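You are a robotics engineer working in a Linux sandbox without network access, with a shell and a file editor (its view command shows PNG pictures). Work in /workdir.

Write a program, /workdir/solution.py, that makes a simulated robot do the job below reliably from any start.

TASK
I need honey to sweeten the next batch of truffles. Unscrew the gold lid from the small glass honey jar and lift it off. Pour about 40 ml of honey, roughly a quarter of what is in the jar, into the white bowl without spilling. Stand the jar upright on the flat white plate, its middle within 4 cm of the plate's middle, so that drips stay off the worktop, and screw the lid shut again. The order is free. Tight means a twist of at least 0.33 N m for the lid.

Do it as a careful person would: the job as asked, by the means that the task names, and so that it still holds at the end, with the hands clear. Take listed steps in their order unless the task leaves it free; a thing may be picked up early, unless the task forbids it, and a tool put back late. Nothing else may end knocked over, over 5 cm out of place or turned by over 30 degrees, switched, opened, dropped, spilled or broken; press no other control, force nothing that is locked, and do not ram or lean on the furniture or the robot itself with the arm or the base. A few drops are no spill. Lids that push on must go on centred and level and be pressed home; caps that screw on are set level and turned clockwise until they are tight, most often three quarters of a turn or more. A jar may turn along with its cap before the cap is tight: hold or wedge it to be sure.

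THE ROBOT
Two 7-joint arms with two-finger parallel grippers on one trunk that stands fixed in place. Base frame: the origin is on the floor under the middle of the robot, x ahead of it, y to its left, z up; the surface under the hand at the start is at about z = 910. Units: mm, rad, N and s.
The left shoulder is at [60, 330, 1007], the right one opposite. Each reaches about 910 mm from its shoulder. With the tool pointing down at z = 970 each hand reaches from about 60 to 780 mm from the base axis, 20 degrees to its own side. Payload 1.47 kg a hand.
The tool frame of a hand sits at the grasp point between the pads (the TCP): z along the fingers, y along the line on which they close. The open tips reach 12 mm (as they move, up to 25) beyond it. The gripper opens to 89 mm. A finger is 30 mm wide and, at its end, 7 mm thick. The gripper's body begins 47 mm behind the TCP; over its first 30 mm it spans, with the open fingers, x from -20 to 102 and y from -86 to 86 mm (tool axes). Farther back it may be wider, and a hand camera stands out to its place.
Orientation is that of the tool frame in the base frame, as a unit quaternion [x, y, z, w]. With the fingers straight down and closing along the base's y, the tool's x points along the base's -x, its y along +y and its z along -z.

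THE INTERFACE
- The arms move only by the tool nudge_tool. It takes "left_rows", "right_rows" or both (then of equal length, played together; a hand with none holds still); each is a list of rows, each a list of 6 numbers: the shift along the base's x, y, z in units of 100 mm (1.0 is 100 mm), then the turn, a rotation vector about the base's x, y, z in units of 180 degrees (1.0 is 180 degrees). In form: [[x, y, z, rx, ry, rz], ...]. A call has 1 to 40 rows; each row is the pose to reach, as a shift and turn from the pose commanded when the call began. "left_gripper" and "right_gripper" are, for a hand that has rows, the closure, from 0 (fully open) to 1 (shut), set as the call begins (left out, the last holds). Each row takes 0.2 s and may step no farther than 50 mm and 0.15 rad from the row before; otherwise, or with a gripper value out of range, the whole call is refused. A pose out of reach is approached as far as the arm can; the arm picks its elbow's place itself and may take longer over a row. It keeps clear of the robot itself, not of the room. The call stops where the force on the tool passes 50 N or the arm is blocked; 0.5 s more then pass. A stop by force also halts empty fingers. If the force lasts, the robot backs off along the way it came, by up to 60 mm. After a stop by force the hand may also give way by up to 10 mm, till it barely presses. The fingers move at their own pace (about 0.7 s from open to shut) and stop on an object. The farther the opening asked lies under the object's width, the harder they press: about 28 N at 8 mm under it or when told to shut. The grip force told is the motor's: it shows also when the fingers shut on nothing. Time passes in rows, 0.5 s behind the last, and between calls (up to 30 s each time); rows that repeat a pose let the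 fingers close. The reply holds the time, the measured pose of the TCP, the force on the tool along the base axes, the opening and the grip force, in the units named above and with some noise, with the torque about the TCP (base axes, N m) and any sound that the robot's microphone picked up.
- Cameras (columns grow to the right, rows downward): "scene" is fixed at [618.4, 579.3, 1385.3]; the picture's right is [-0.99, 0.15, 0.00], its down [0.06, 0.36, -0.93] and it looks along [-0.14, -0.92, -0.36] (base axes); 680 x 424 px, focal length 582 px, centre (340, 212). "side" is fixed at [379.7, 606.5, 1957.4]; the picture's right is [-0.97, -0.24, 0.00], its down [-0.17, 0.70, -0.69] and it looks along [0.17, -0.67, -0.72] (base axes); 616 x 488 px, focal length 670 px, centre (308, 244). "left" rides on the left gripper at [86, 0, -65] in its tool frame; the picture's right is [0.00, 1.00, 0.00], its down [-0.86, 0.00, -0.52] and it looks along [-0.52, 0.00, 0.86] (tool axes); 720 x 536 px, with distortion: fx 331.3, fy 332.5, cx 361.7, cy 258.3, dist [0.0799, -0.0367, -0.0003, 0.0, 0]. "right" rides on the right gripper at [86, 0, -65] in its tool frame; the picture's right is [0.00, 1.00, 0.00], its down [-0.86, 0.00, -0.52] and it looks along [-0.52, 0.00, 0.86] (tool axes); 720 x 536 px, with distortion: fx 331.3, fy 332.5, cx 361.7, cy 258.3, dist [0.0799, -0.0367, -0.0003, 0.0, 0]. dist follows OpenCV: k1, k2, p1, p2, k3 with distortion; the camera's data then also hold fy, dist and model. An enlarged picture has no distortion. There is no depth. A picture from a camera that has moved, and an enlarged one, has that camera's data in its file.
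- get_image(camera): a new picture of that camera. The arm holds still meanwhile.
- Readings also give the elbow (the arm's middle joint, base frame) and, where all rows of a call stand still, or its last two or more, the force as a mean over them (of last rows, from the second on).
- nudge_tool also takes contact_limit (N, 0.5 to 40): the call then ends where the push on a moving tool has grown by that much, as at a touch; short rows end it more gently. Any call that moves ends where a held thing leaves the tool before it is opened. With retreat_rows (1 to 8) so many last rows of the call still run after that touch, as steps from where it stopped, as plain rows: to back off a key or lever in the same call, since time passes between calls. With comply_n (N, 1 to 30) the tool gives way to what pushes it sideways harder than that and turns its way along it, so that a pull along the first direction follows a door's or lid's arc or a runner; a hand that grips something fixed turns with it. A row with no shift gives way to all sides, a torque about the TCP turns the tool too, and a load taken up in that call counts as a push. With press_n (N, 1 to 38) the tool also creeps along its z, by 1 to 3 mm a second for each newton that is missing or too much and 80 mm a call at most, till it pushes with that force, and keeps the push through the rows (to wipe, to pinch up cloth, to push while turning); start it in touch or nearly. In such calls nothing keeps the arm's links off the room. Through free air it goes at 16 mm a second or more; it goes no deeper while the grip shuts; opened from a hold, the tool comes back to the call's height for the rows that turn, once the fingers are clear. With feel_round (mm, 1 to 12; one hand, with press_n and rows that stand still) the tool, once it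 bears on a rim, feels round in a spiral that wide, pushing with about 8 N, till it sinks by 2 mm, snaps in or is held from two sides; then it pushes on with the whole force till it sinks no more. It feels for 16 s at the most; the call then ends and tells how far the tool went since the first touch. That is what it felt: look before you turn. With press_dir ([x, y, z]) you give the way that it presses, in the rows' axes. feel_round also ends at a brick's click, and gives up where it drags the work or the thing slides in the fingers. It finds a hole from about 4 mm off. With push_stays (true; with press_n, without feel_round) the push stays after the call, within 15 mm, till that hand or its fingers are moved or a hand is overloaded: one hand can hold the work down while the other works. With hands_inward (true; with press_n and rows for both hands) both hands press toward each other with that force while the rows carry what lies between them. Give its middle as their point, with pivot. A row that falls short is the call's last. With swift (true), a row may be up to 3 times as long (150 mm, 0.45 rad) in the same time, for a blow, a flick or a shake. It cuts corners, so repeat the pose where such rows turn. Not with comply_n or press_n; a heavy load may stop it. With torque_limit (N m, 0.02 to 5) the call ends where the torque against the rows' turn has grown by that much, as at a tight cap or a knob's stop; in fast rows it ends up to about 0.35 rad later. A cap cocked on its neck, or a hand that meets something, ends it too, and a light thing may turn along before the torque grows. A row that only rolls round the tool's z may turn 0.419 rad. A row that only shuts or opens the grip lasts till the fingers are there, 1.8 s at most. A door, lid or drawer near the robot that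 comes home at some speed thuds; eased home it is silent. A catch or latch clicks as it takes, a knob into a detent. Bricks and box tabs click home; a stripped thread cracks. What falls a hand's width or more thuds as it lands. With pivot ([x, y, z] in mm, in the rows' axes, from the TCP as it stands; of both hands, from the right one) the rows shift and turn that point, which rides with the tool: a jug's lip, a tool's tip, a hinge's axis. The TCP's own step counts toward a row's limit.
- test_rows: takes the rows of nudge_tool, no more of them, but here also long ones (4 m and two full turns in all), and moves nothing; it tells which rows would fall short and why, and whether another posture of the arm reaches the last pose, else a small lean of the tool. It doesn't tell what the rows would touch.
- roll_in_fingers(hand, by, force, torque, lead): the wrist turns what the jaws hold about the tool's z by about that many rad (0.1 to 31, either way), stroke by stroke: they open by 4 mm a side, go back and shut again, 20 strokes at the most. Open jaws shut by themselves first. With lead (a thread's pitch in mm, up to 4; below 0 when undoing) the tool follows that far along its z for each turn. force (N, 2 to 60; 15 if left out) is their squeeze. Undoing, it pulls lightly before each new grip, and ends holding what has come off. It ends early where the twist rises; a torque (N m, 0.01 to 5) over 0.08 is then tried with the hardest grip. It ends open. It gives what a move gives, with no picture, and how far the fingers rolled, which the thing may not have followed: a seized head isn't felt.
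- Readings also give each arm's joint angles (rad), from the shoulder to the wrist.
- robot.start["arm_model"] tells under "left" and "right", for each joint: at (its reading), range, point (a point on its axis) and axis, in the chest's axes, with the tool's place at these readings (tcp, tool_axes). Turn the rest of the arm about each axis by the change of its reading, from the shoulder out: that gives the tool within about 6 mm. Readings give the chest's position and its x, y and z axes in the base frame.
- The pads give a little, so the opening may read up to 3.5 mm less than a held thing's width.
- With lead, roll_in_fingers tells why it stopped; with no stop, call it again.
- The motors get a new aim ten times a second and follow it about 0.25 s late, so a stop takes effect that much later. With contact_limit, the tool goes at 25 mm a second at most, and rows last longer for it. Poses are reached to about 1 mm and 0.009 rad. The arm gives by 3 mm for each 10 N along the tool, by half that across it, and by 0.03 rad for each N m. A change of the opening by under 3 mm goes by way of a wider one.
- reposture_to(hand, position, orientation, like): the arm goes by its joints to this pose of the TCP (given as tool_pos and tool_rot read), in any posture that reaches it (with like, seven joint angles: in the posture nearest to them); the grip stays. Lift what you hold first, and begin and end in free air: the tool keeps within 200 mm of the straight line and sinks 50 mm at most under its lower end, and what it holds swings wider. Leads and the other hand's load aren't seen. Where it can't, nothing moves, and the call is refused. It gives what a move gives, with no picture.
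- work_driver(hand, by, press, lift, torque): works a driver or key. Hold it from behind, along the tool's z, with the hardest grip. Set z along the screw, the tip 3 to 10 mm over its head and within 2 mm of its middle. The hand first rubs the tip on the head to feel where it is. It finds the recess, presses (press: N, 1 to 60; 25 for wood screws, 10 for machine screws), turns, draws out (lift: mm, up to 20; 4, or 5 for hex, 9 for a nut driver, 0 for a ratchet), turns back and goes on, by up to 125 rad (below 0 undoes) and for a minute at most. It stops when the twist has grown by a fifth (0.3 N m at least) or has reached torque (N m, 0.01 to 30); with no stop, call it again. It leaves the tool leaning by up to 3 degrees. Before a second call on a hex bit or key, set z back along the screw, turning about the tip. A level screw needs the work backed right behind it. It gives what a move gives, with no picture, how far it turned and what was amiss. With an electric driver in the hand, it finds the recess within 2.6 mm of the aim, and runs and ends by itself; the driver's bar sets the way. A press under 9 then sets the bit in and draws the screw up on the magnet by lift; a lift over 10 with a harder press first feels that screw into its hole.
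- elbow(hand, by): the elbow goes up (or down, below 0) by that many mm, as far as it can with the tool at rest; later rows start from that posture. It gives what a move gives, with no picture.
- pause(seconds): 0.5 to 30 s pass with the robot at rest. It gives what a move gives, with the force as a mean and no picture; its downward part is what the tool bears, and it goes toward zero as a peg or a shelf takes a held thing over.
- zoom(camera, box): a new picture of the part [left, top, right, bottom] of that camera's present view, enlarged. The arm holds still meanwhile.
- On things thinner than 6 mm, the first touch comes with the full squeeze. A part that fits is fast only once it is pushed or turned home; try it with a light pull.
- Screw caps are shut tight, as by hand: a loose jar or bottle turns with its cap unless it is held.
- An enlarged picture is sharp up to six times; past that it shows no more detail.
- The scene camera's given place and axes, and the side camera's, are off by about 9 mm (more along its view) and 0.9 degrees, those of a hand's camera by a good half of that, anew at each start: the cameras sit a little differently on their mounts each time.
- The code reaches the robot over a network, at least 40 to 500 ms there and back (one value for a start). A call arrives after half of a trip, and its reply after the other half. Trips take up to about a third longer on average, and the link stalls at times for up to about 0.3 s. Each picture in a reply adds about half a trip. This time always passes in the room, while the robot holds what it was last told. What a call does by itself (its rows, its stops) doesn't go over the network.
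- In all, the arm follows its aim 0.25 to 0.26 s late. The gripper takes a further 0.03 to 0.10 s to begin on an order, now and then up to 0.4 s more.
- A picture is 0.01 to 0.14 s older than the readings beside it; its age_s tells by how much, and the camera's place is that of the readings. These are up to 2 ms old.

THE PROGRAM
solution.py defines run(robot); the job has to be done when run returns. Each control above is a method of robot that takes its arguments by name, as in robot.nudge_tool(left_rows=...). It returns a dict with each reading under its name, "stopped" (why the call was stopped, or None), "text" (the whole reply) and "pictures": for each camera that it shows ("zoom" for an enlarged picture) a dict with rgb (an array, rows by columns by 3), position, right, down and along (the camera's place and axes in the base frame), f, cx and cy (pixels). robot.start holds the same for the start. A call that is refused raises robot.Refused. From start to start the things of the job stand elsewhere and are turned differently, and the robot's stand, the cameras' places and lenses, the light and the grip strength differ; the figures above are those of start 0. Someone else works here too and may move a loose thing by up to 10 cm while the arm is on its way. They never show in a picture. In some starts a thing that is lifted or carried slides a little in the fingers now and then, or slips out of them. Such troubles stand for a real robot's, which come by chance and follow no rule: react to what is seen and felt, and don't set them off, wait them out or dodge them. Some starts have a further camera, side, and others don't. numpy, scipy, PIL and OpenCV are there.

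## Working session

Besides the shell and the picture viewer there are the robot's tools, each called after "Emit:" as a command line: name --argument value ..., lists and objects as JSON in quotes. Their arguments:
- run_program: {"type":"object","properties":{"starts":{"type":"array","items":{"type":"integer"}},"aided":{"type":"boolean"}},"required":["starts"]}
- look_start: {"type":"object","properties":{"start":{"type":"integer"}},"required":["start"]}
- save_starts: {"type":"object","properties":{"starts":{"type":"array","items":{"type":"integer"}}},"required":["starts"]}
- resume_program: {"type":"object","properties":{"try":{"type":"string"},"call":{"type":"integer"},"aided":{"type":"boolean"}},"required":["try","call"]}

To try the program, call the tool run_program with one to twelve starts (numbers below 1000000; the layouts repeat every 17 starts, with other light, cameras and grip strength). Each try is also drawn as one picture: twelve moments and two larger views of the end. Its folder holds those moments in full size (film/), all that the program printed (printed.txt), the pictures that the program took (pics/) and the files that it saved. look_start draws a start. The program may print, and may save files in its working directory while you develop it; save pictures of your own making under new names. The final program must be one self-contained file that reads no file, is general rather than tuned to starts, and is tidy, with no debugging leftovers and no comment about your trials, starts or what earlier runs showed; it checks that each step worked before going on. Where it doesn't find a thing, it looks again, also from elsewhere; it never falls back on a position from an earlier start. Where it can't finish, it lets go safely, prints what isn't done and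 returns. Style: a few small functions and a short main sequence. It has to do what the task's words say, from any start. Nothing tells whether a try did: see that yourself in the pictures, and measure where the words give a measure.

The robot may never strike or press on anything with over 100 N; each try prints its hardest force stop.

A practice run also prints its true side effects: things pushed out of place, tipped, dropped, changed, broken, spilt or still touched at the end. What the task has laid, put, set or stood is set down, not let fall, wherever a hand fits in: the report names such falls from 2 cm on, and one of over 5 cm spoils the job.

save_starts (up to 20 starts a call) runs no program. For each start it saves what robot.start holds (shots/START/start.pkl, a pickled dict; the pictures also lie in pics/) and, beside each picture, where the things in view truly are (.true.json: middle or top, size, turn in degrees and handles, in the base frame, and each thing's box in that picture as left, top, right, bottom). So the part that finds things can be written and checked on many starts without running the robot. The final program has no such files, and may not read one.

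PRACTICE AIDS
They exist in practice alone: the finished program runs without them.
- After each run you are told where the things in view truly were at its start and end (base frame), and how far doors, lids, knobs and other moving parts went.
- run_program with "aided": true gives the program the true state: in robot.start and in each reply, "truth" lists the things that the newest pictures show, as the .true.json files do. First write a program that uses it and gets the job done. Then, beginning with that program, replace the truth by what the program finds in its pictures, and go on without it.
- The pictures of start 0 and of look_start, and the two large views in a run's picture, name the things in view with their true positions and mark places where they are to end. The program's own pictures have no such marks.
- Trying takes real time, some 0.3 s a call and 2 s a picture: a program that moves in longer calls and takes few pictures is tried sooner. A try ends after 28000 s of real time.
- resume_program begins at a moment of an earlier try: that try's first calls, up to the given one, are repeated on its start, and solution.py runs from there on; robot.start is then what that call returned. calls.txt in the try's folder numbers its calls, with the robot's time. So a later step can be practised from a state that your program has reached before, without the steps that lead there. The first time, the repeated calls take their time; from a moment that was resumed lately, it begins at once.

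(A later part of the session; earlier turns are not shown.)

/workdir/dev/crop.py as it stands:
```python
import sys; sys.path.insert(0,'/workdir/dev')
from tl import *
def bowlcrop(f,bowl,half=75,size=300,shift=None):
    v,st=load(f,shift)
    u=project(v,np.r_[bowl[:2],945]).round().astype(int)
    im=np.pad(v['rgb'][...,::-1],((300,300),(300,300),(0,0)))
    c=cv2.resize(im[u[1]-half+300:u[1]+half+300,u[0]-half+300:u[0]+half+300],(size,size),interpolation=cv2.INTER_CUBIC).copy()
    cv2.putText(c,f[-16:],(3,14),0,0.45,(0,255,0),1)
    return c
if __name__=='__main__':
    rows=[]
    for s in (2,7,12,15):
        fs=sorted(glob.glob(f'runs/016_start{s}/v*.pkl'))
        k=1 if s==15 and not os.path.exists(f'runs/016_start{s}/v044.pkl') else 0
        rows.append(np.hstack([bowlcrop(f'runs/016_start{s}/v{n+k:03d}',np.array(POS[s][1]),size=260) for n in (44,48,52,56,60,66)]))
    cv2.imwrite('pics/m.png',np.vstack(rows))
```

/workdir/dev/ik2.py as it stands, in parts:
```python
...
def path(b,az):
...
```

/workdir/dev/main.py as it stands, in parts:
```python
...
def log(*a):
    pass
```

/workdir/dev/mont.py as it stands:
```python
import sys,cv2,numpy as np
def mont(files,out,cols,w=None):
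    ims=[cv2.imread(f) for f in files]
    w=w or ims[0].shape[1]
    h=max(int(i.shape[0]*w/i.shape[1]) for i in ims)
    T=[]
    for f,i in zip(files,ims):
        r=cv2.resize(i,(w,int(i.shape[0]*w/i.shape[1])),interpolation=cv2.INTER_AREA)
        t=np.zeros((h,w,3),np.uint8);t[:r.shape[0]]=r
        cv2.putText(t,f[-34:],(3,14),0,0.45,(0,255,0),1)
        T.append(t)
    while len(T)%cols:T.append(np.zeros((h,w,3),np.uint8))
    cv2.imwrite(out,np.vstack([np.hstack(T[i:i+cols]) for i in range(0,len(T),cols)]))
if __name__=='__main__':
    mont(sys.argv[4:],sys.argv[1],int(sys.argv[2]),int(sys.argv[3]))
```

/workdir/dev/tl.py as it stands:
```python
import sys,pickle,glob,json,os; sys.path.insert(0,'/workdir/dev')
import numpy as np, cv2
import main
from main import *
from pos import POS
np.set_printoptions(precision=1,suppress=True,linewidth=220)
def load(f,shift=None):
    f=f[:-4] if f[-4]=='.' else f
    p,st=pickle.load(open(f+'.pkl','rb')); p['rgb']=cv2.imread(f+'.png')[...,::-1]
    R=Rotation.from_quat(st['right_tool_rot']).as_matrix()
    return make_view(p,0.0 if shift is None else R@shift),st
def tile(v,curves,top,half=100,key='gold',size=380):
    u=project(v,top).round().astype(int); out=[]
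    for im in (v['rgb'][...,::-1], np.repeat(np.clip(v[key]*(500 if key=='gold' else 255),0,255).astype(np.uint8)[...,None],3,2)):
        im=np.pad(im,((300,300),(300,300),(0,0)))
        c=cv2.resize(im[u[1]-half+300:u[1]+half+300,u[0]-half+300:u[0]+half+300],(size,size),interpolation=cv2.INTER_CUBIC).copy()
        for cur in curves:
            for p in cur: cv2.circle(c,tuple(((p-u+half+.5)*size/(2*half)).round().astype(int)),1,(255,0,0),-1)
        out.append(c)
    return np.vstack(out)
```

```bash
cd /workdir; python3 - <<'EOF'
import sys; sys.path.insert(0,'/workdir/dev')
from crop import *
rows=[]
for s,l in ((22,5),(23,6)):
    F=[f for f in sorted(glob.glob(f'runs/017_start{s}/v*.pkl')) if 44<int(f[-7:-4])<70][:8]
    rows.append(np.hstack([cv2.resize(cv2.imread(f[:-3]+'png')[0:260,220:480],(200,200)) for f in F])); print(F)
    rows.append(np.hstack([bowlcrop(f,np.array(POS[l][1]),size=200,half=55) for f in F]))
cv2.imwrite('pics/m.png',np.vstack(rows))
EOF
grep -A0 'nudge_tool\|pause' runs/017_start22/log.txt | sed -n 22,60p | grep -v '^--' | cut -c1-60 | tr '\n' ' '; grep "'left'} honey" runs/017_start2[0-2]/log.txt | cut -c1-130
```

```text
['runs/017_start22/v045.pkl', 'runs/017_start22/v048.pkl', 'runs/017_start22/v051.pkl', 'runs/017_start22/v054.pkl', 'runs/017_start22/v057.pkl', 'runs/017_start22/v060.pkl', 'runs/017_start22/v063.pkl', 'runs/017_start22/v068.pkl']
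['runs/017_start23/v046.pkl', 'runs/017_start23/v049.pkl', 'runs/017_start23/v052.pkl', 'runs/017_start23/v055.pkl', 'runs/017_start23/v058.pkl', 'runs/017_start23/v061.pkl', 'runs/017_start23/v064.pkl', 'runs/017_start23/v069.pkl']
[21] t33.7 nudge_tool {'left_rows': 1, 'left_gripper': 1} [22] t34.7 nudge_tool {'right_rows': 1, 'right_gripper': 0.1 [24] t35.7 nudge_tool {'right_rows': 1} [27] t59.8 nudge_tool {'right_rows': 3} [29] t62.8 nudge_tool {'left_rows': 7} [30] t66.4 nudge_tool {'right_rows': 15} [32] t70.4 nudge_tool {'left_rows': 12} [34] t72.7 nudge_tool {'left_rows': 6} [35] t74.2 nudge_tool {'left_rows': 5} [37] t75.9 nudge_tool {'left_rows': 4} [38] t79.0 pause {'seconds': 2.5} [40] t80.1 nudge_tool {'left_rows': 1} [41] t83.2 pause {'seconds': 2.5} [43] t84.4 nudge_tool {'left_rows': 1} [44] t87.5 pause {'seconds': 2.5} [46] t88.6 nudge_tool {'left_rows': 1} [47] t91.6 pause {'seconds': 2.5} [49] t92.7 nudge_tool {'left_rows': 1} [50] t94.8 pause {'seconds': 1.5} runs/017_start20/log.txt:[19] tNone get_image {'camera': 'left'} honey jar [467.0, -69.0, 1121.0] tilt 0 yaw 45.0; cereal bowl [73
runs/017_start20/log.txt:[25] tNone get_image {'camera': 'left'} honey jar [468.0, -69.0, 1121.0] tilt 0 yaw 45.0; cereal bowl [73
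runs/017_start20/log.txt:[37] tNone get_image {'camera': 'left'} honey jar [484.0, -28.0, 1078.0] tilt 110 yaw 132.0; cereal bowl 
runs/017_start20/log.txt:[42] tNone get_image {'camera': 'left'} honey jar [519.0, 149.0, 1120.0] tilt 0 yaw 45.0; cereal bowl [73
runs/017_start20/log.txt:[46] tNone get_image {'camera': 'left'} honey jar [471.0, -69.0, 1120.0] tilt 0 yaw 45.0; cereal bowl [73
runs/017_start21/log.txt:[19] tNone get_image {'camera': 'left'} honey jar [467.0, -70.0, 1118.0] tilt 0 yaw -20.0; cereal bowl [5
runs/017_start21/log.txt:[25] tNone get_image {'camera': 'left'} honey jar [471.0, -70.0, 1117.0] tilt 0 yaw -20.0; cereal bowl [5
runs/017_start21/log.txt:[33] tNone get_image {'camera': 'left'} honey jar [495.0, -10.0, 1116.0] tilt 0 yaw -24.0; cereal bowl [5
runs/017_start21/log.txt:[54] tNone get_image {'camera': 'left'} honey jar [520.0, 151.0, 1115.0] tilt 0 yaw -21.0; cereal bowl [5
runs/017_start21/log.txt:[62] tNone get_image {'camera': 'left'} honey jar [726.0, 38.0, 1080.0] tilt 110 yaw -77.0; cereal bowl [
runs/017_start21/log.txt:[67] tNone get_image {'camera': 'left'} honey jar [521.0, 153.0, 1114.0] tilt 1 yaw -24.0; cereal bowl [5
runs/017_start21/log.txt:[71] tNone get_image {'camera': 'left'} honey jar [469.0, -69.0, 1115.0] tilt 1 yaw -24.0; cereal bowl [5
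runs/017_start22/log.txt:[19] tNone get_image {'camera': 'left'} honey jar [473.0, -69.0, 1121.0] tilt 0 yaw 81.0; cereal bowl [61
runs/017_start22/log.txt:[25] tNone get_image {'camera': 'left'} honey jar [473.0, -69.0, 1120.0] tilt 0 yaw 81.0; cereal bowl [61
runs/017_start22/log.txt:[33] tNone get_image {'camera': 'left'} honey jar [592.0, -118.0, 1122.0] tilt 1 yaw 83.0; cereal bowl [6
runs/017_start22/log.txt:[69] tNone get_image {'camera': 'left'} honey jar [519.0, 151.0, 1119.0] tilt 0 yaw 81.0; cereal bowl [61
runs/017_start22/log.txt:[78] tNone get_image {'camera': 'left'} honey jar [731.0, 41.0, 1076.0] tilt 110 yaw 134.0; cereal bowl [
runs/017_start22/log.txt:[83] tNone get_image {'camera': 'left'} honey jar [518.0, 150.0, 1123.0] tilt 1 yaw 81.0; cereal bowl [61
runs/017_start22/log.txt:[87] tNone get_image {'camera': 'left'} honey jar [469.0, -69.0, 1121.0] tilt 1 yaw 81.0; cereal bowl [61
```

View /workdir/pics/m.png

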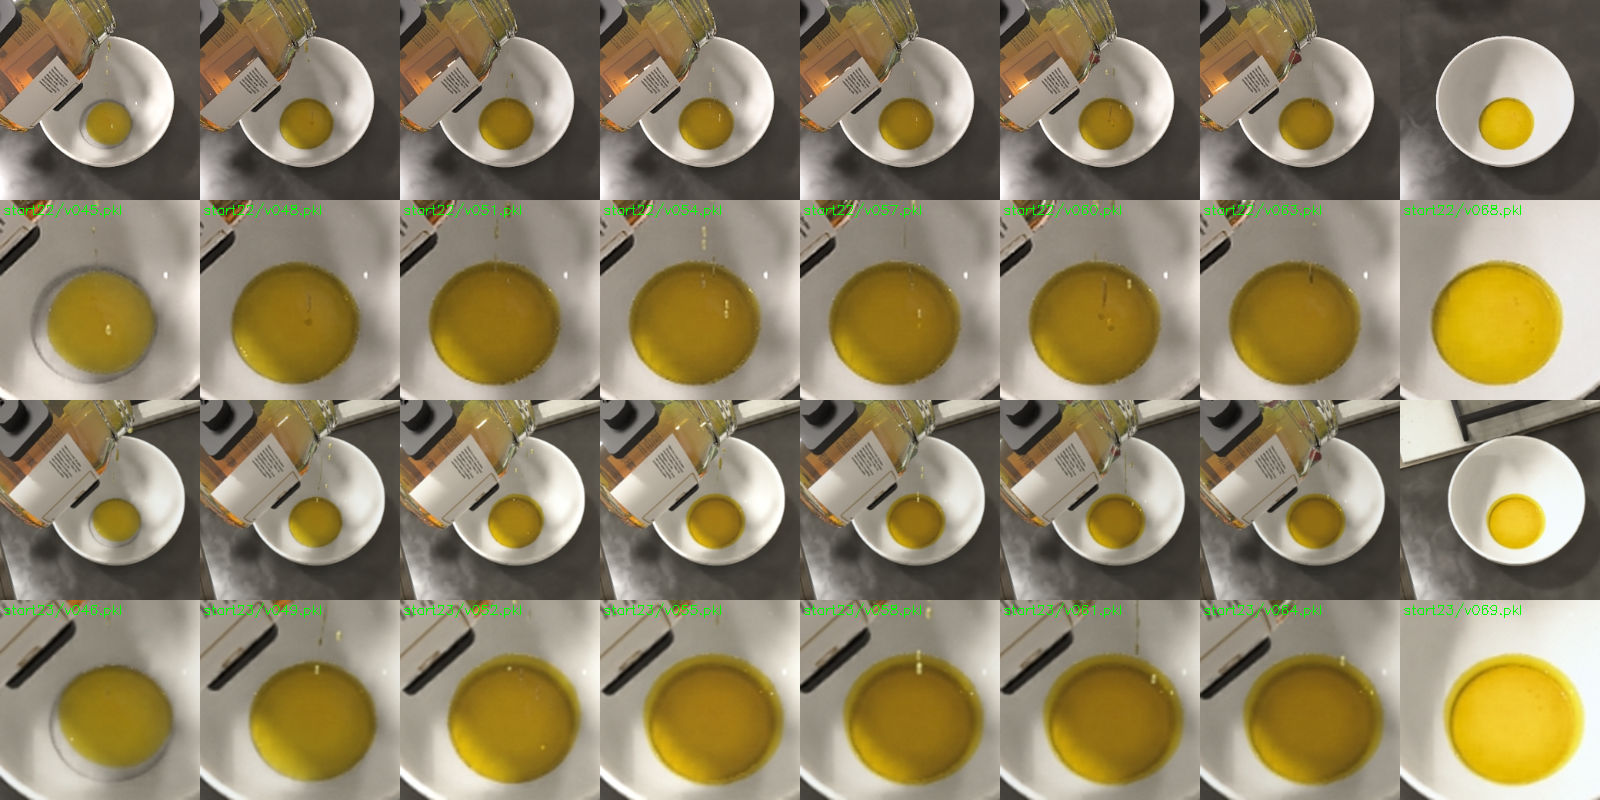

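```bash
cd /workdir; for s in 23 20; do echo == $s; awk '/feel_round/{f=NR} {a[NR]=$0} END{for(i=f-17;i<=f+14;i++)print a[i]}' runs/017_start$s/log.txt | sed 's/ q\[.*//; s/cereal bowl[^;]*;//' | cut -c1-260; done; python3 dev/mont.py pics/m.png 4 400 runs/017_start23/v0{26,89,93,98}.png runs/017_start23/v0{20,70,85,87}.png
```

```text
== 23
[85] tNone get_image {'camera': 'left'} honey jar [519.0, 150.0, 1122.0] tilt 0 yaw 63.0;  lid [454.0, -329.0, 1240.0] tilt 20 yaw -120.0;
[86] t144.9 nudge_tool {'right_rows': 8}
      L p[519.6, 148.1, 1114.6] F[0.5, 0.5, -1.8] T[0.02, -0.02, 0.05] w67.5 g25.8
      R p[469.3, -67.3, 1218.4] F[0.4, -0.7, 0.2] T[0.01, 0.0, 0.01] w58.6 g26.9
[87] tNone get_image {'camera': 'right'} honey jar [519.0, 151.0, 1122.0] tilt 0 yaw 63.0;  lid [470.0, -67.0, 1209.0] tilt 2 yaw -116.0;
   # refine jar [ 468.7  -68.1 1215. ] [-0.6 -0.8  0.6] 0.62
[88] t147.4 nudge_tool {'left_rows': 9}
      L p[469.4, -72.4, 1114.7] F[-0.8, 0.6, -1.9] T[-0.01, -0.03, -0.01] w67.5 g25.7
      R p[470.0, -67.2, 1217.6] F[0.2, 0.6, 0.3] T[0.01, -0.03, -0.02] w58.6 g27.3
[89] tNone get_image {'camera': 'left'} honey jar [469.0, -70.0, 1122.0] tilt 1 yaw 63.0;  lid [470.0, -67.0, 1208.0] tilt 2 yaw -116.0;
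[90] t148.8 nudge_tool {'right_rows': 3}
      L p[469.4, -72.4, 1114.4] F[-0.6, 0.1, -1.9] T[0.02, 0.01, 0.01] w67.5 g25.6
      R p[468.5, -73.2, 1193.8] F[-0.5, 0.3, -0.2] T[-0.02, -0.03, 0.0] w58.6 g26.4
[91] t150.3 nudge_tool {'right_rows': 8, 'contact_limit': 4}
      L p[469.7, -72.1, 1112.3] F[0.6, -0.8, -3.0] T[-0.07, 0.03, 0.01] w67.5 g25.2
      R p[469.3, -73.3, 1188.4] F[-0.8, 0.5, 2.0] T[0.05, 0.01, -0.02] w58.6 g27.4
      stopped in row 5 (right hand): the force on the tool changed by as much as was asked; the commanded pose now lies on the row's line, as far along as the tool got
[92] t167.6 nudge_tool {'right_rows': 3, 'press_n': 8, 'feel_round': 5}
      L p[471.4, -70.1, 1110.3] F[-0.4, -0.58, -9.35] T[-0.34, 0.01, -0.09] w67.0 g24.1
      R p[471.0, -68.7, 1180.8] F[0.38, 0.58, 7.45] T[0.14, 0.17, 0.08] w58.6 g26.6
      the right tool went since the first touch: [1.7, 4.4, -5.2]
[93] tNone get_image {'camera': 'right'} honey jar [471.0, -67.0, 1116.0] tilt 9 yaw 60.0;  lid [471.0, -68.0, 1172.0] tilt 2 yaw -120.0;
[94] t205.3 roll_in_fingers {'hand': 'right', 'by': 12, 'force': 28, 'torque': 0.6, 'lead': 3}
      L p[469.7, -72.0, 1112.1] F[0.02, -0.01, -1.82] T[-0.02, 0.02, 0.0] w67.0 g24.1
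      R p[468.3, -63.8, 1176.5] F[0.15, 0.16, -0.01] T[-0.04, -0.01, 0.03] w72.9 g0.0
      fingers rolled: 6.789
      strokes: 5
      stopped: the twist at the wrist rose to the torque asked for
[95] t206.4 nudge_tool {'right_rows': 2}
      L p[469.8, -71.9, 1112.1] F[0.2, 0.8, -2.2] T[0.0, 0.01, -0.05] w67.0 g23.6
      R p[469.1, -63.4, 1226.7] F[-0.6, 0.4, 0.1] T[0.0, 0.01, 0.04] w72.9 g0.1
[96] t208.3 nudge_tool {'left_rows': 7}
== 20
[42] tNone get_image {'camera': 'left'} honey jar [519.0, 149.0, 1120.0] tilt 0 yaw 45.0;  lid [453.0, -329.0, 1241.0] tilt 20 yaw -138.0;
[43] t103.4 nudge_tool {'right_rows': 8}
      L p[518.8, 148.2, 1113.6] F[0.4, -0.1, 0.1] T[0.04, 0.0, -0.02] w69.4 g27.9
      R p[468.8, -71.0, 1219.3] F[0.4, 0.2, 0.7] T[-0.02, 0.0, 0.0] w58.9 g27.5
[44] tNone get_image {'camera': 'right'} honey jar [518.0, 150.0, 1120.0] tilt 0 yaw 45.0;  lid [468.0, -71.0, 1209.0] tilt 1 yaw -135.0;
   # refine jar [ 468.6  -71.1 1214.7] [-0.2 -0.1 -0.6] 0.75
[45] t106.3 nudge_tool {'left_rows': 9}
      L p[471.3, -70.0, 1114.0] F[0.7, 0.8, -0.4] T[-0.01, -0.01, -0.02] w69.4 g27.4
      R p[468.9, -70.7, 1219.0] F[0.2, -0.2, 0.3] T[-0.01, 0.04, -0.04] w58.9 g27.3
[46] tNone get_image {'camera': 'left'} honey jar [471.0, -69.0, 1120.0] tilt 0 yaw 45.0;  lid [468.0, -71.0, 1209.0] tilt 1 yaw -135.0;
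[47] t108.0 nudge_tool {'right_rows': 3}
      L p[471.6, -69.5, 1113.9] F[-0.1, -0.3, 0.0] T[-0.01, 0.01, 0.01] w69.4 g27.4
      R p[472.3, -70.1, 1192.4] F[-0.1, -0.4, 0.5] T[-0.03, -0.02, 0.01] w58.9 g27.2
[48] t109.9 nudge_tool {'right_rows': 8, 'contact_limit': 4}
      L p[471.5, -69.4, 1111.4] F[-0.1, 0.2, 0.5] T[-0.06, -0.01, -0.03] w69.4 g27.8
      R p[471.5, -69.2, 1182.2] F[0.0, 0.3, 1.1] T[0.05, -0.06, 0.02] w58.9 g27.8
      stopped in row 6 (right hand): the force on the tool changed by as much as was asked; the commanded pose now lies on the row's line, as far along as the tool got
[49] t113.9 nudge_tool {'right_rows': 3, 'press_n': 8, 'feel_round': 5}
      L p[471.4, -69.1, 1109.3] F[-0.39, 0.55, -2.23] T[-0.02, 0.02, -0.02] w69.4 g27.4
      R p[471.6, -67.5, 1172.9] F[0.47, -0.31, 5.62] T[0.03, 0.01, 0.01] w58.9 g27.1
      the right tool went since the first touch: [0.0, 0.9, -6.0]
      stopped in row 3 (right hand): it sank and bears again, or is held from two sides; the commanded pose is now the measured one
[50] tNone get_image {'camera': 'right'} honey jar [471.0, -68.0, 1115.0] tilt 0 yaw 45.0;  lid [471.0, -68.0, 1162.0] tilt 0 yaw -136.0;
[51] t140.7 roll_in_fingers {'hand': 'right', 'by': 12, 'force': 28, 'torque': 0.6, 'lead': 3}
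      L p[471.0, -69.2, 1108.5] F[0.03, -0.22, -0.03] T[0.01, -0.03, 0.01] w68.6 g25.7
      R p[471.8, -66.2, 1170.6] F[-0.06, 0.02, -0.06] T[0.0, -0.02, -0.01] w72.6 g0.0
      fingers rolled: 4.555
      strokes: 4
      stopped: the twist at the wrist rose to the torque asked for
[52] t141.8 nudge_tool {'right_rows': 2}
      L p[471.0, -69.2, 1108.5] F[-0.4, 0.2, 0.0] T[-0.01, 0.02, 0.0] w68.6 g24.7
      R p[471.2, -65.4, 1221.1] F[0.2, -0.4, -0.2] T[0.0, 0.0, -0.02] w72.6 g0.1
```

View /workdir/pics/m.png

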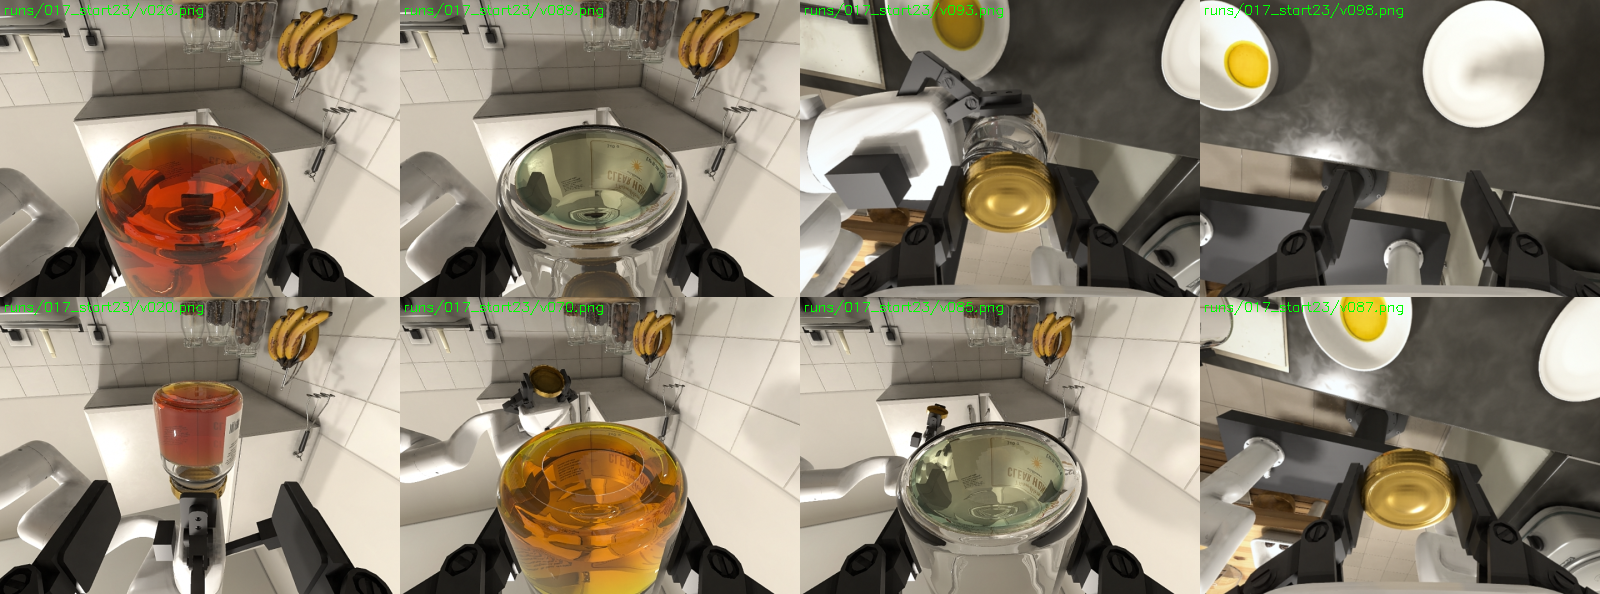

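```bash
cd /workdir; cat > dev/fz.py <<'EOF'
import re,sys
for d in sys.argv[1:]:
    out=[];L=open(d+'/log.txt').read().split('\n')
    for i,l in enumerate(L):
        m=re.match(r'\[(\d+)\] t([\d.]+) (\w+)',l)
        if m and ('pause' in l or 'gripper' in l or 'roll' in l):
            f=[re.search(r'F\[(.*?)\]',L[i+k]).group(1).split(', ')[2] for k in (1,2)]
            out.append(f"{m.group(1)}{m.group(3)[0]}:{f[0]}/{f[1]}")
    print(d,*out)
EOF
python3 dev/fz.py runs/017_start2* runs/016_start*; python3 dev/mont.py pics/m.png 4 400 runs/017_start20/v037.png runs/017_start21/v062.png runs/017_start22/v078.png runs/017_start23/v079.png  runs/017_start20/v042.png runs/017_start21/v067.png runs/017_start22/v083.png runs/017_start23/v085.png; grep -A12 '^\[2[0-7]\]' runs/017_start23/log.txt | sed 's/ q\[.*//; s/cereal bowl[^;]*;//' | cut -c1-150 | head -36
```

```text
runs/017_start20 14n:0.03/-0.06 21n:-0.1/-4.02 22n:0.34/-0.92 26r:0.2/1.0 34p:0.17/-0.11 36p:-0.06/0.04 39p:-0.03/-0.33 51r:-0.03/-0.06 58n:0.34/-0.06 61n:-0.17/1.33 62n:-0.7/0.37 72n:-0.14/-0.09
runs/017_start21 14n:-0.01/0.02 21n:-0.01/-4.14 22n:0.2/-1.42 26r:0.3/-0.1 38p:-0.09/0.0 41p:0.21/-0.09 44p:-0.08/0.16 47p:0.22/0.0 50p:0.12/-0.03 59p:-0.03/-0.09 61p:-0.04/-0.02 64p:0.08/-0.08 76r:-0.04/0.04 83n:0.09/-0.02 86n:-0.18/0.94 87n:-0.9/0.21 97n:-0.24/-0.19
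runs/017_start22 14n:0.45/1.14 21n:0.0/-3.78 22n:0.04/-0.59 26r:-0.8/-0.2 38p:-3.94/-0.05 41p:-3.87/0.05 44p:-4.06/-0.1 47p:-3.75/0.08 50p:-3.62/-0.2 53p:-3.57/-0.14 56p:-3.31/-0.26 59p:-3.27/0.07 62p:-3.35/-0.1 65p:-3.3/0.1 75p:-3.11/-0.22 77p:-2.15/-0.12 80p:-2.0/-0.25 91r:-2.08/0.04 98n:-1.85/0.21 101n:-2.62/0.62 102n:-0.52/0.26 112n:-0.04/0.09
runs/017_start23 14n:0.01/1.22 22n:0.2/-3.93 23n:0.2/-1.06 27r:0.5/0.0 39p:-3.86/0.03 42p:-3.85/-0.08 45p:-3.91/-0.14 48p:-3.67/0.02 51p:-3.64/-0.06 54p:-3.53/-0.1 57p:-3.38/0.07 60p:-3.3/-0.09 63p:-3.32/-0.08 66p:-3.28/-0.23 76p:-2.96/0.09 78p:-1.79/-0.13 81p:-1.76/-0.18 94r:-1.82/-0.01 103n:-1.95/0.13 106n:-4.48/2.75 107n:-1.21/0.79 117n:-0.2/0.01
runs/016_start12 14n:-0.1/0.02 21n:0.05/-4.19 22n:0.14/-0.82 29r:0.1/0.6 43p:-3.78/-0.07 47p:-3.86/-0.11 51p:-3.71/-0.06 55p:-3.88/-0.06 59p:-3.46/-0.14 63p:-3.49/0.12 76r:-3.53/-0.02 78n:-3.67/0.27 80n:-3.86/0.5 81n:-0.76/0.15 89n:0.09/0.01
runs/016_start15 14n:0.14/1.22 22n:-0.04/-3.97 23n:0.09/-0.7 30r:0.1/0.2 44p:-3.91/0.02 48p:-3.81/-0.11 52p:-3.68/-0.11 56p:-3.6/-0.12 60p:-3.63/-0.09 64p:-3.61/-0.01 77r:-3.52/0.08 79n:-3.58/-0.13 81n:-4.56/0.95 82n:-1.14/0.38 90n:-0.15/-0.05
runs/016_start2 14n:-0.03/-0.02 21n:0.05/-4.06 22n:0.1/-1.16 29r:-1.0/-0.1 43p:-0.02/-0.06 47p:-0.1/0.07 51p:-0.03/-0.05 55p:-0.08/-0.16 59p:-0.02/-0.04 63p:-0.02/-0.09 76r:0.01/0.03 78n:0.01/-0.03 80n:0.31/0.59 81n:-1.0/0.23 89n:0.15/0.13
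runs/016_start7 14n:0.19/0.11 21n:0.08/-4.27 22n:-0.06/-1.05 29r:0.1/-0.4 43p:-0.06/0.11 47p:0.04/-0.13 51p:0.05/-0.15 55p:-0.09/-0.09 59p:-0.02/-0.03 63p:-0.3/0.0 76r:-3.61/0.11 78n:-3.41/0.27 80n:-3.82/0.3 81n:-0.99/0.21 89n:-0.24/-0.18
[20] tNone get_image {'camera': 'left'} honey jar [470.0, -69.0, 1121.0] tilt 0 yaw 66.0;  lid [470.0, -70.0, 1166.0] tilt 0 yaw 66.0;
[21] t33.3 nudge_tool {'left_rows': 14, 'contact_limit': 8}
      L p[470.3, -71.9, 1113.4] F[0.1, 0.1, 0.1] T[0.0, 0.02, 0.04] w88.9 g0.1
      R p[470.5, -69.3, 1174.6] F[-0.2, 0.0, -4.2] T[0.01, -0.01, -0.02] w58.8 g28.1
[22] t34.5 nudge_tool {'left_rows': 1, 'left_gripper': 1}
      L p[470.8, -71.7, 1113.3] F[0.41, -0.14, 0.2] T[-0.01, -0.01, 0.07] w68.3 g28.4
      R p[470.5, -69.4, 1174.5] F[-0.24, -0.04, -3.93] T[-0.04, 0.01, -0.06] w58.8 g27.7
[23] t35.4 nudge_tool {'right_rows': 1, 'right_gripper': 0.12}
      L p[469.9, -71.6, 1112.8] F[0.11, 0.06, 0.2] T[0.0, 0.0, 0.01] w67.5 g26.6
      R p[470.5, -69.3, 1174.8] F[-0.24, -0.17, -1.06] T[0.03, -0.01, 0.02] w78.4 g0.1
[24] tNone get_image {'camera': 'right'} honey jar [469.0, -69.0, 1120.0] tilt 0 yaw 63.0;  lid [469.0, -69.0, 1164.0] tilt 0 yaw 63.0;
   # refine jar [ 468.3  -69.8 1170.2] [-1.6  1.8  0.4] 0.71
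[25] t36.4 nudge_tool {'right_rows': 1}
      L p[470.2, -71.4, 1112.7] F[-0.1, 0.4, 0.5] T[-0.03, 0.03, -0.02] w67.5 g25.7
      R p[470.2, -72.1, 1173.4] F[-0.1, 1.0, -0.1] T[0.01, 0.01, 0.01] w78.4 g0.1
[26] tNone get_image {'camera': 'left'} honey jar [469.0, -69.0, 1120.0] tilt 0 yaw 63.0;  lid [469.0, -69.0, 1164.0] tilt 0 yaw 63.0;
[27] t59.2 roll_in_fingers {'hand': 'right', 'by': -9, 'force': 28, 'torque': 2, 'lead': -3}
      L p[470.3, -71.5, 1113.3] F[-0.4, -1.2, 0.5] T[0.06, -0.02, 0.01] w67.5 g26.0
      R p[469.1, -68.9, 1183.9] F[-0.1, 1.1, 0.0] T[0.0, 0.03, -0.04] w59.0 g28.0
      fingers rolled: -6.109
      strokes: 3
      stopped: it has come off its thread and is still held
[28] t60.4 nudge_tool {'right_rows': 3}
      L p[470.5, -71.4, 1113.5] F[0.2, 0.0, 0.4] T[0.0, -0.01, -0.04] w67.5 g26.2
      R p[469.9, -68.9, 1224.2] F[0.3, -0.1, -0.7] T[0.01, 0.0, -0.01] w59.0 g27.7
[29] tNone get_image {'camera': 'right'} honey jar [470.0, -69.0, 1121.0] tilt 1 yaw 63.0;  lid [470.0, -69.0, 1213.0] tilt 0 yaw 52.0;
   # refine jar [ 470.1  -69.7 1219.2] [ 0.2 -0.8 -1. ] 0.93
[30] t62.5 nudge_tool {'left_rows': 7}
      L p[520.7, 151.9, 1116.2] F[-0.2, -0.5, -3.3] T[-0.01, -0.01, 0.0] w67.5 g26.4
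```

View /workdir/pics/m.png

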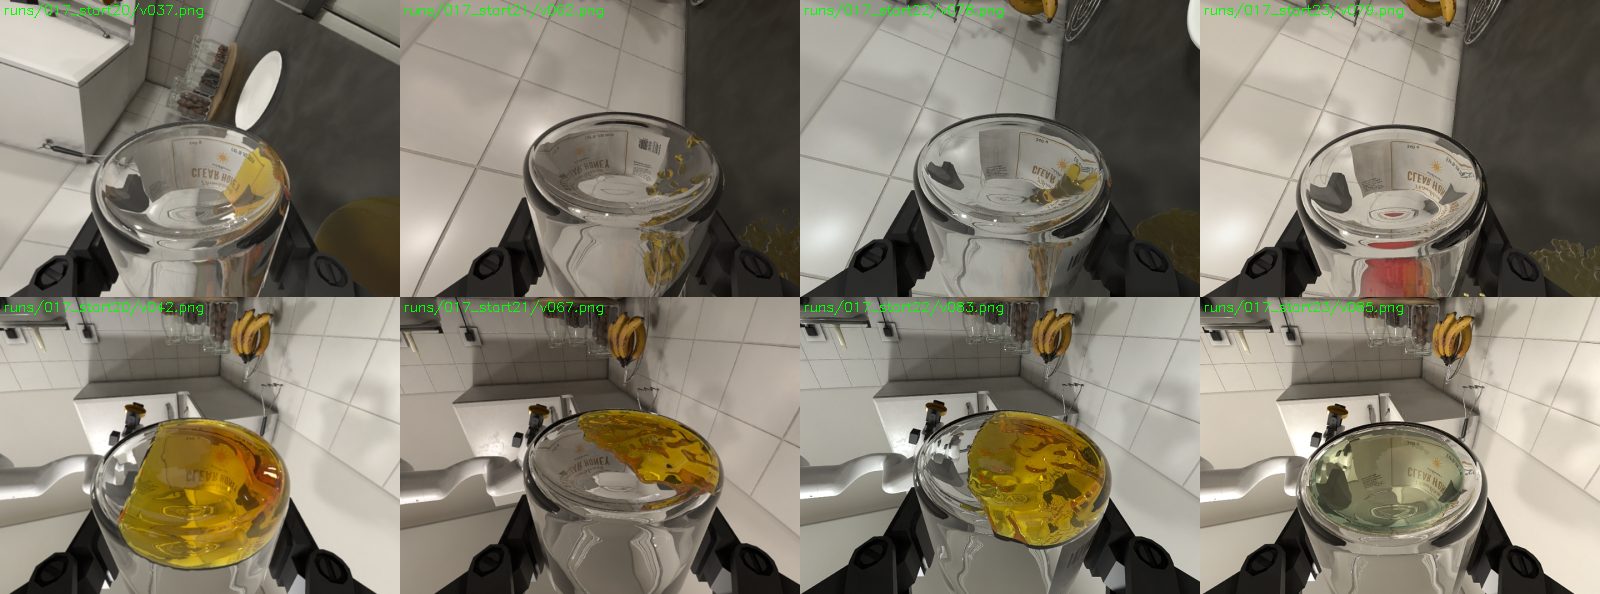

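```bash
cd /workdir; cat > dev/fz2.py <<'EOF'
import re,sys
for d in sys.argv[1:]:
    out=[];L=open(d+'/log.txt').read().split('\n');on=0;last=None
    for i,l in enumerate(L):
        m=re.match(r'\[(\d+)\] t([\d.]+) (\w+)',l)
        if m:
            if "'left_gripper': 1" in l: on=1
            if on:
                z=float(re.search(r'p\[(.*?)\]',L[i+1]).group(1).split(', ')[2]); f=float(re.search(r'F\[(.*?)\]',L[i+1]).group(1).split(', ')[2])
                if last is None or abs(z-last[0])>.5 or abs(f-last[1])>2: out.append(f"{m.group(1)}:{z-1100:.1f}/{f:.0f}")
                last=z,f
                if abs(f)>2.5: break
    print(d[5:],*out)
EOF
python3 dev/fz2.py runs/017_start2* runs/016_start*
```

```text
017_start20 21:15.0/-0 29:14.7/-0 30:15.5/1 31:13.0/0 32:-16.6/0 33:-20.1/-1 38:-8.1/-0 40:14.9/0 41:13.6/-1 48:11.4/0 49:9.3/-2 51:8.5/-0 53:12.9/0 57:15.5/-0 61:15.1/-0 62:16.2/-1 63:14.0/0 64:74.2/-0
017_start21 21:15.4/-0 22:14.2/0 26:15.5/0 29:14.2/0 34:4.8/-1 35:-15.9/-0 37:-19.8/-1 49:-6.7/-0 51:14.1/-1 52:12.6/0 57:-15.1/-0 58:-18.7/0 60:-19.8/-0 63:-8.6/-0 65:14.4/0 66:12.7/0 70:14.7/0 72:14.0/0 73:11.3/0 74:9.3/-3
017_start22 21:13.2/0 22:12.3/0 29:15.2/1 32:14.5/-4
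017_start23 22:13.3/0 27:13.3/0 30:16.2/-3
016_start12 21:13.4/0 22:12.2/0 29:13.6/0 32:15.4/0 33:15.5/-4
016_start15 22:12.0/-0 23:11.1/0 33:13.1/0 38:16.4/-4
016_start2 21:14.7/0 22:13.5/0 32:15.3/-1 37:12.8/0 39:5.5/1 40:-15.6/1 42:-19.3/1 46:-21.0/-0 50:-19.6/-1 54:-20.6/0 62:-8.2/1 64:15.1/0 65:11.7/-0 70:15.0/0 75:13.1/0 76:12.3/0 81:13.2/-1 83:73.3/1
016_start7 21:14.4/0 22:13.3/-0 29:14.3/0 37:15.7/-1 39:4.1/-0 40:-16.8/0 42:-19.0/0 46:-20.2/0 58:-20.9/0 62:-7.8/-0 63:-7.1/-0 64:14.0/-1 65:14.8/-4
```

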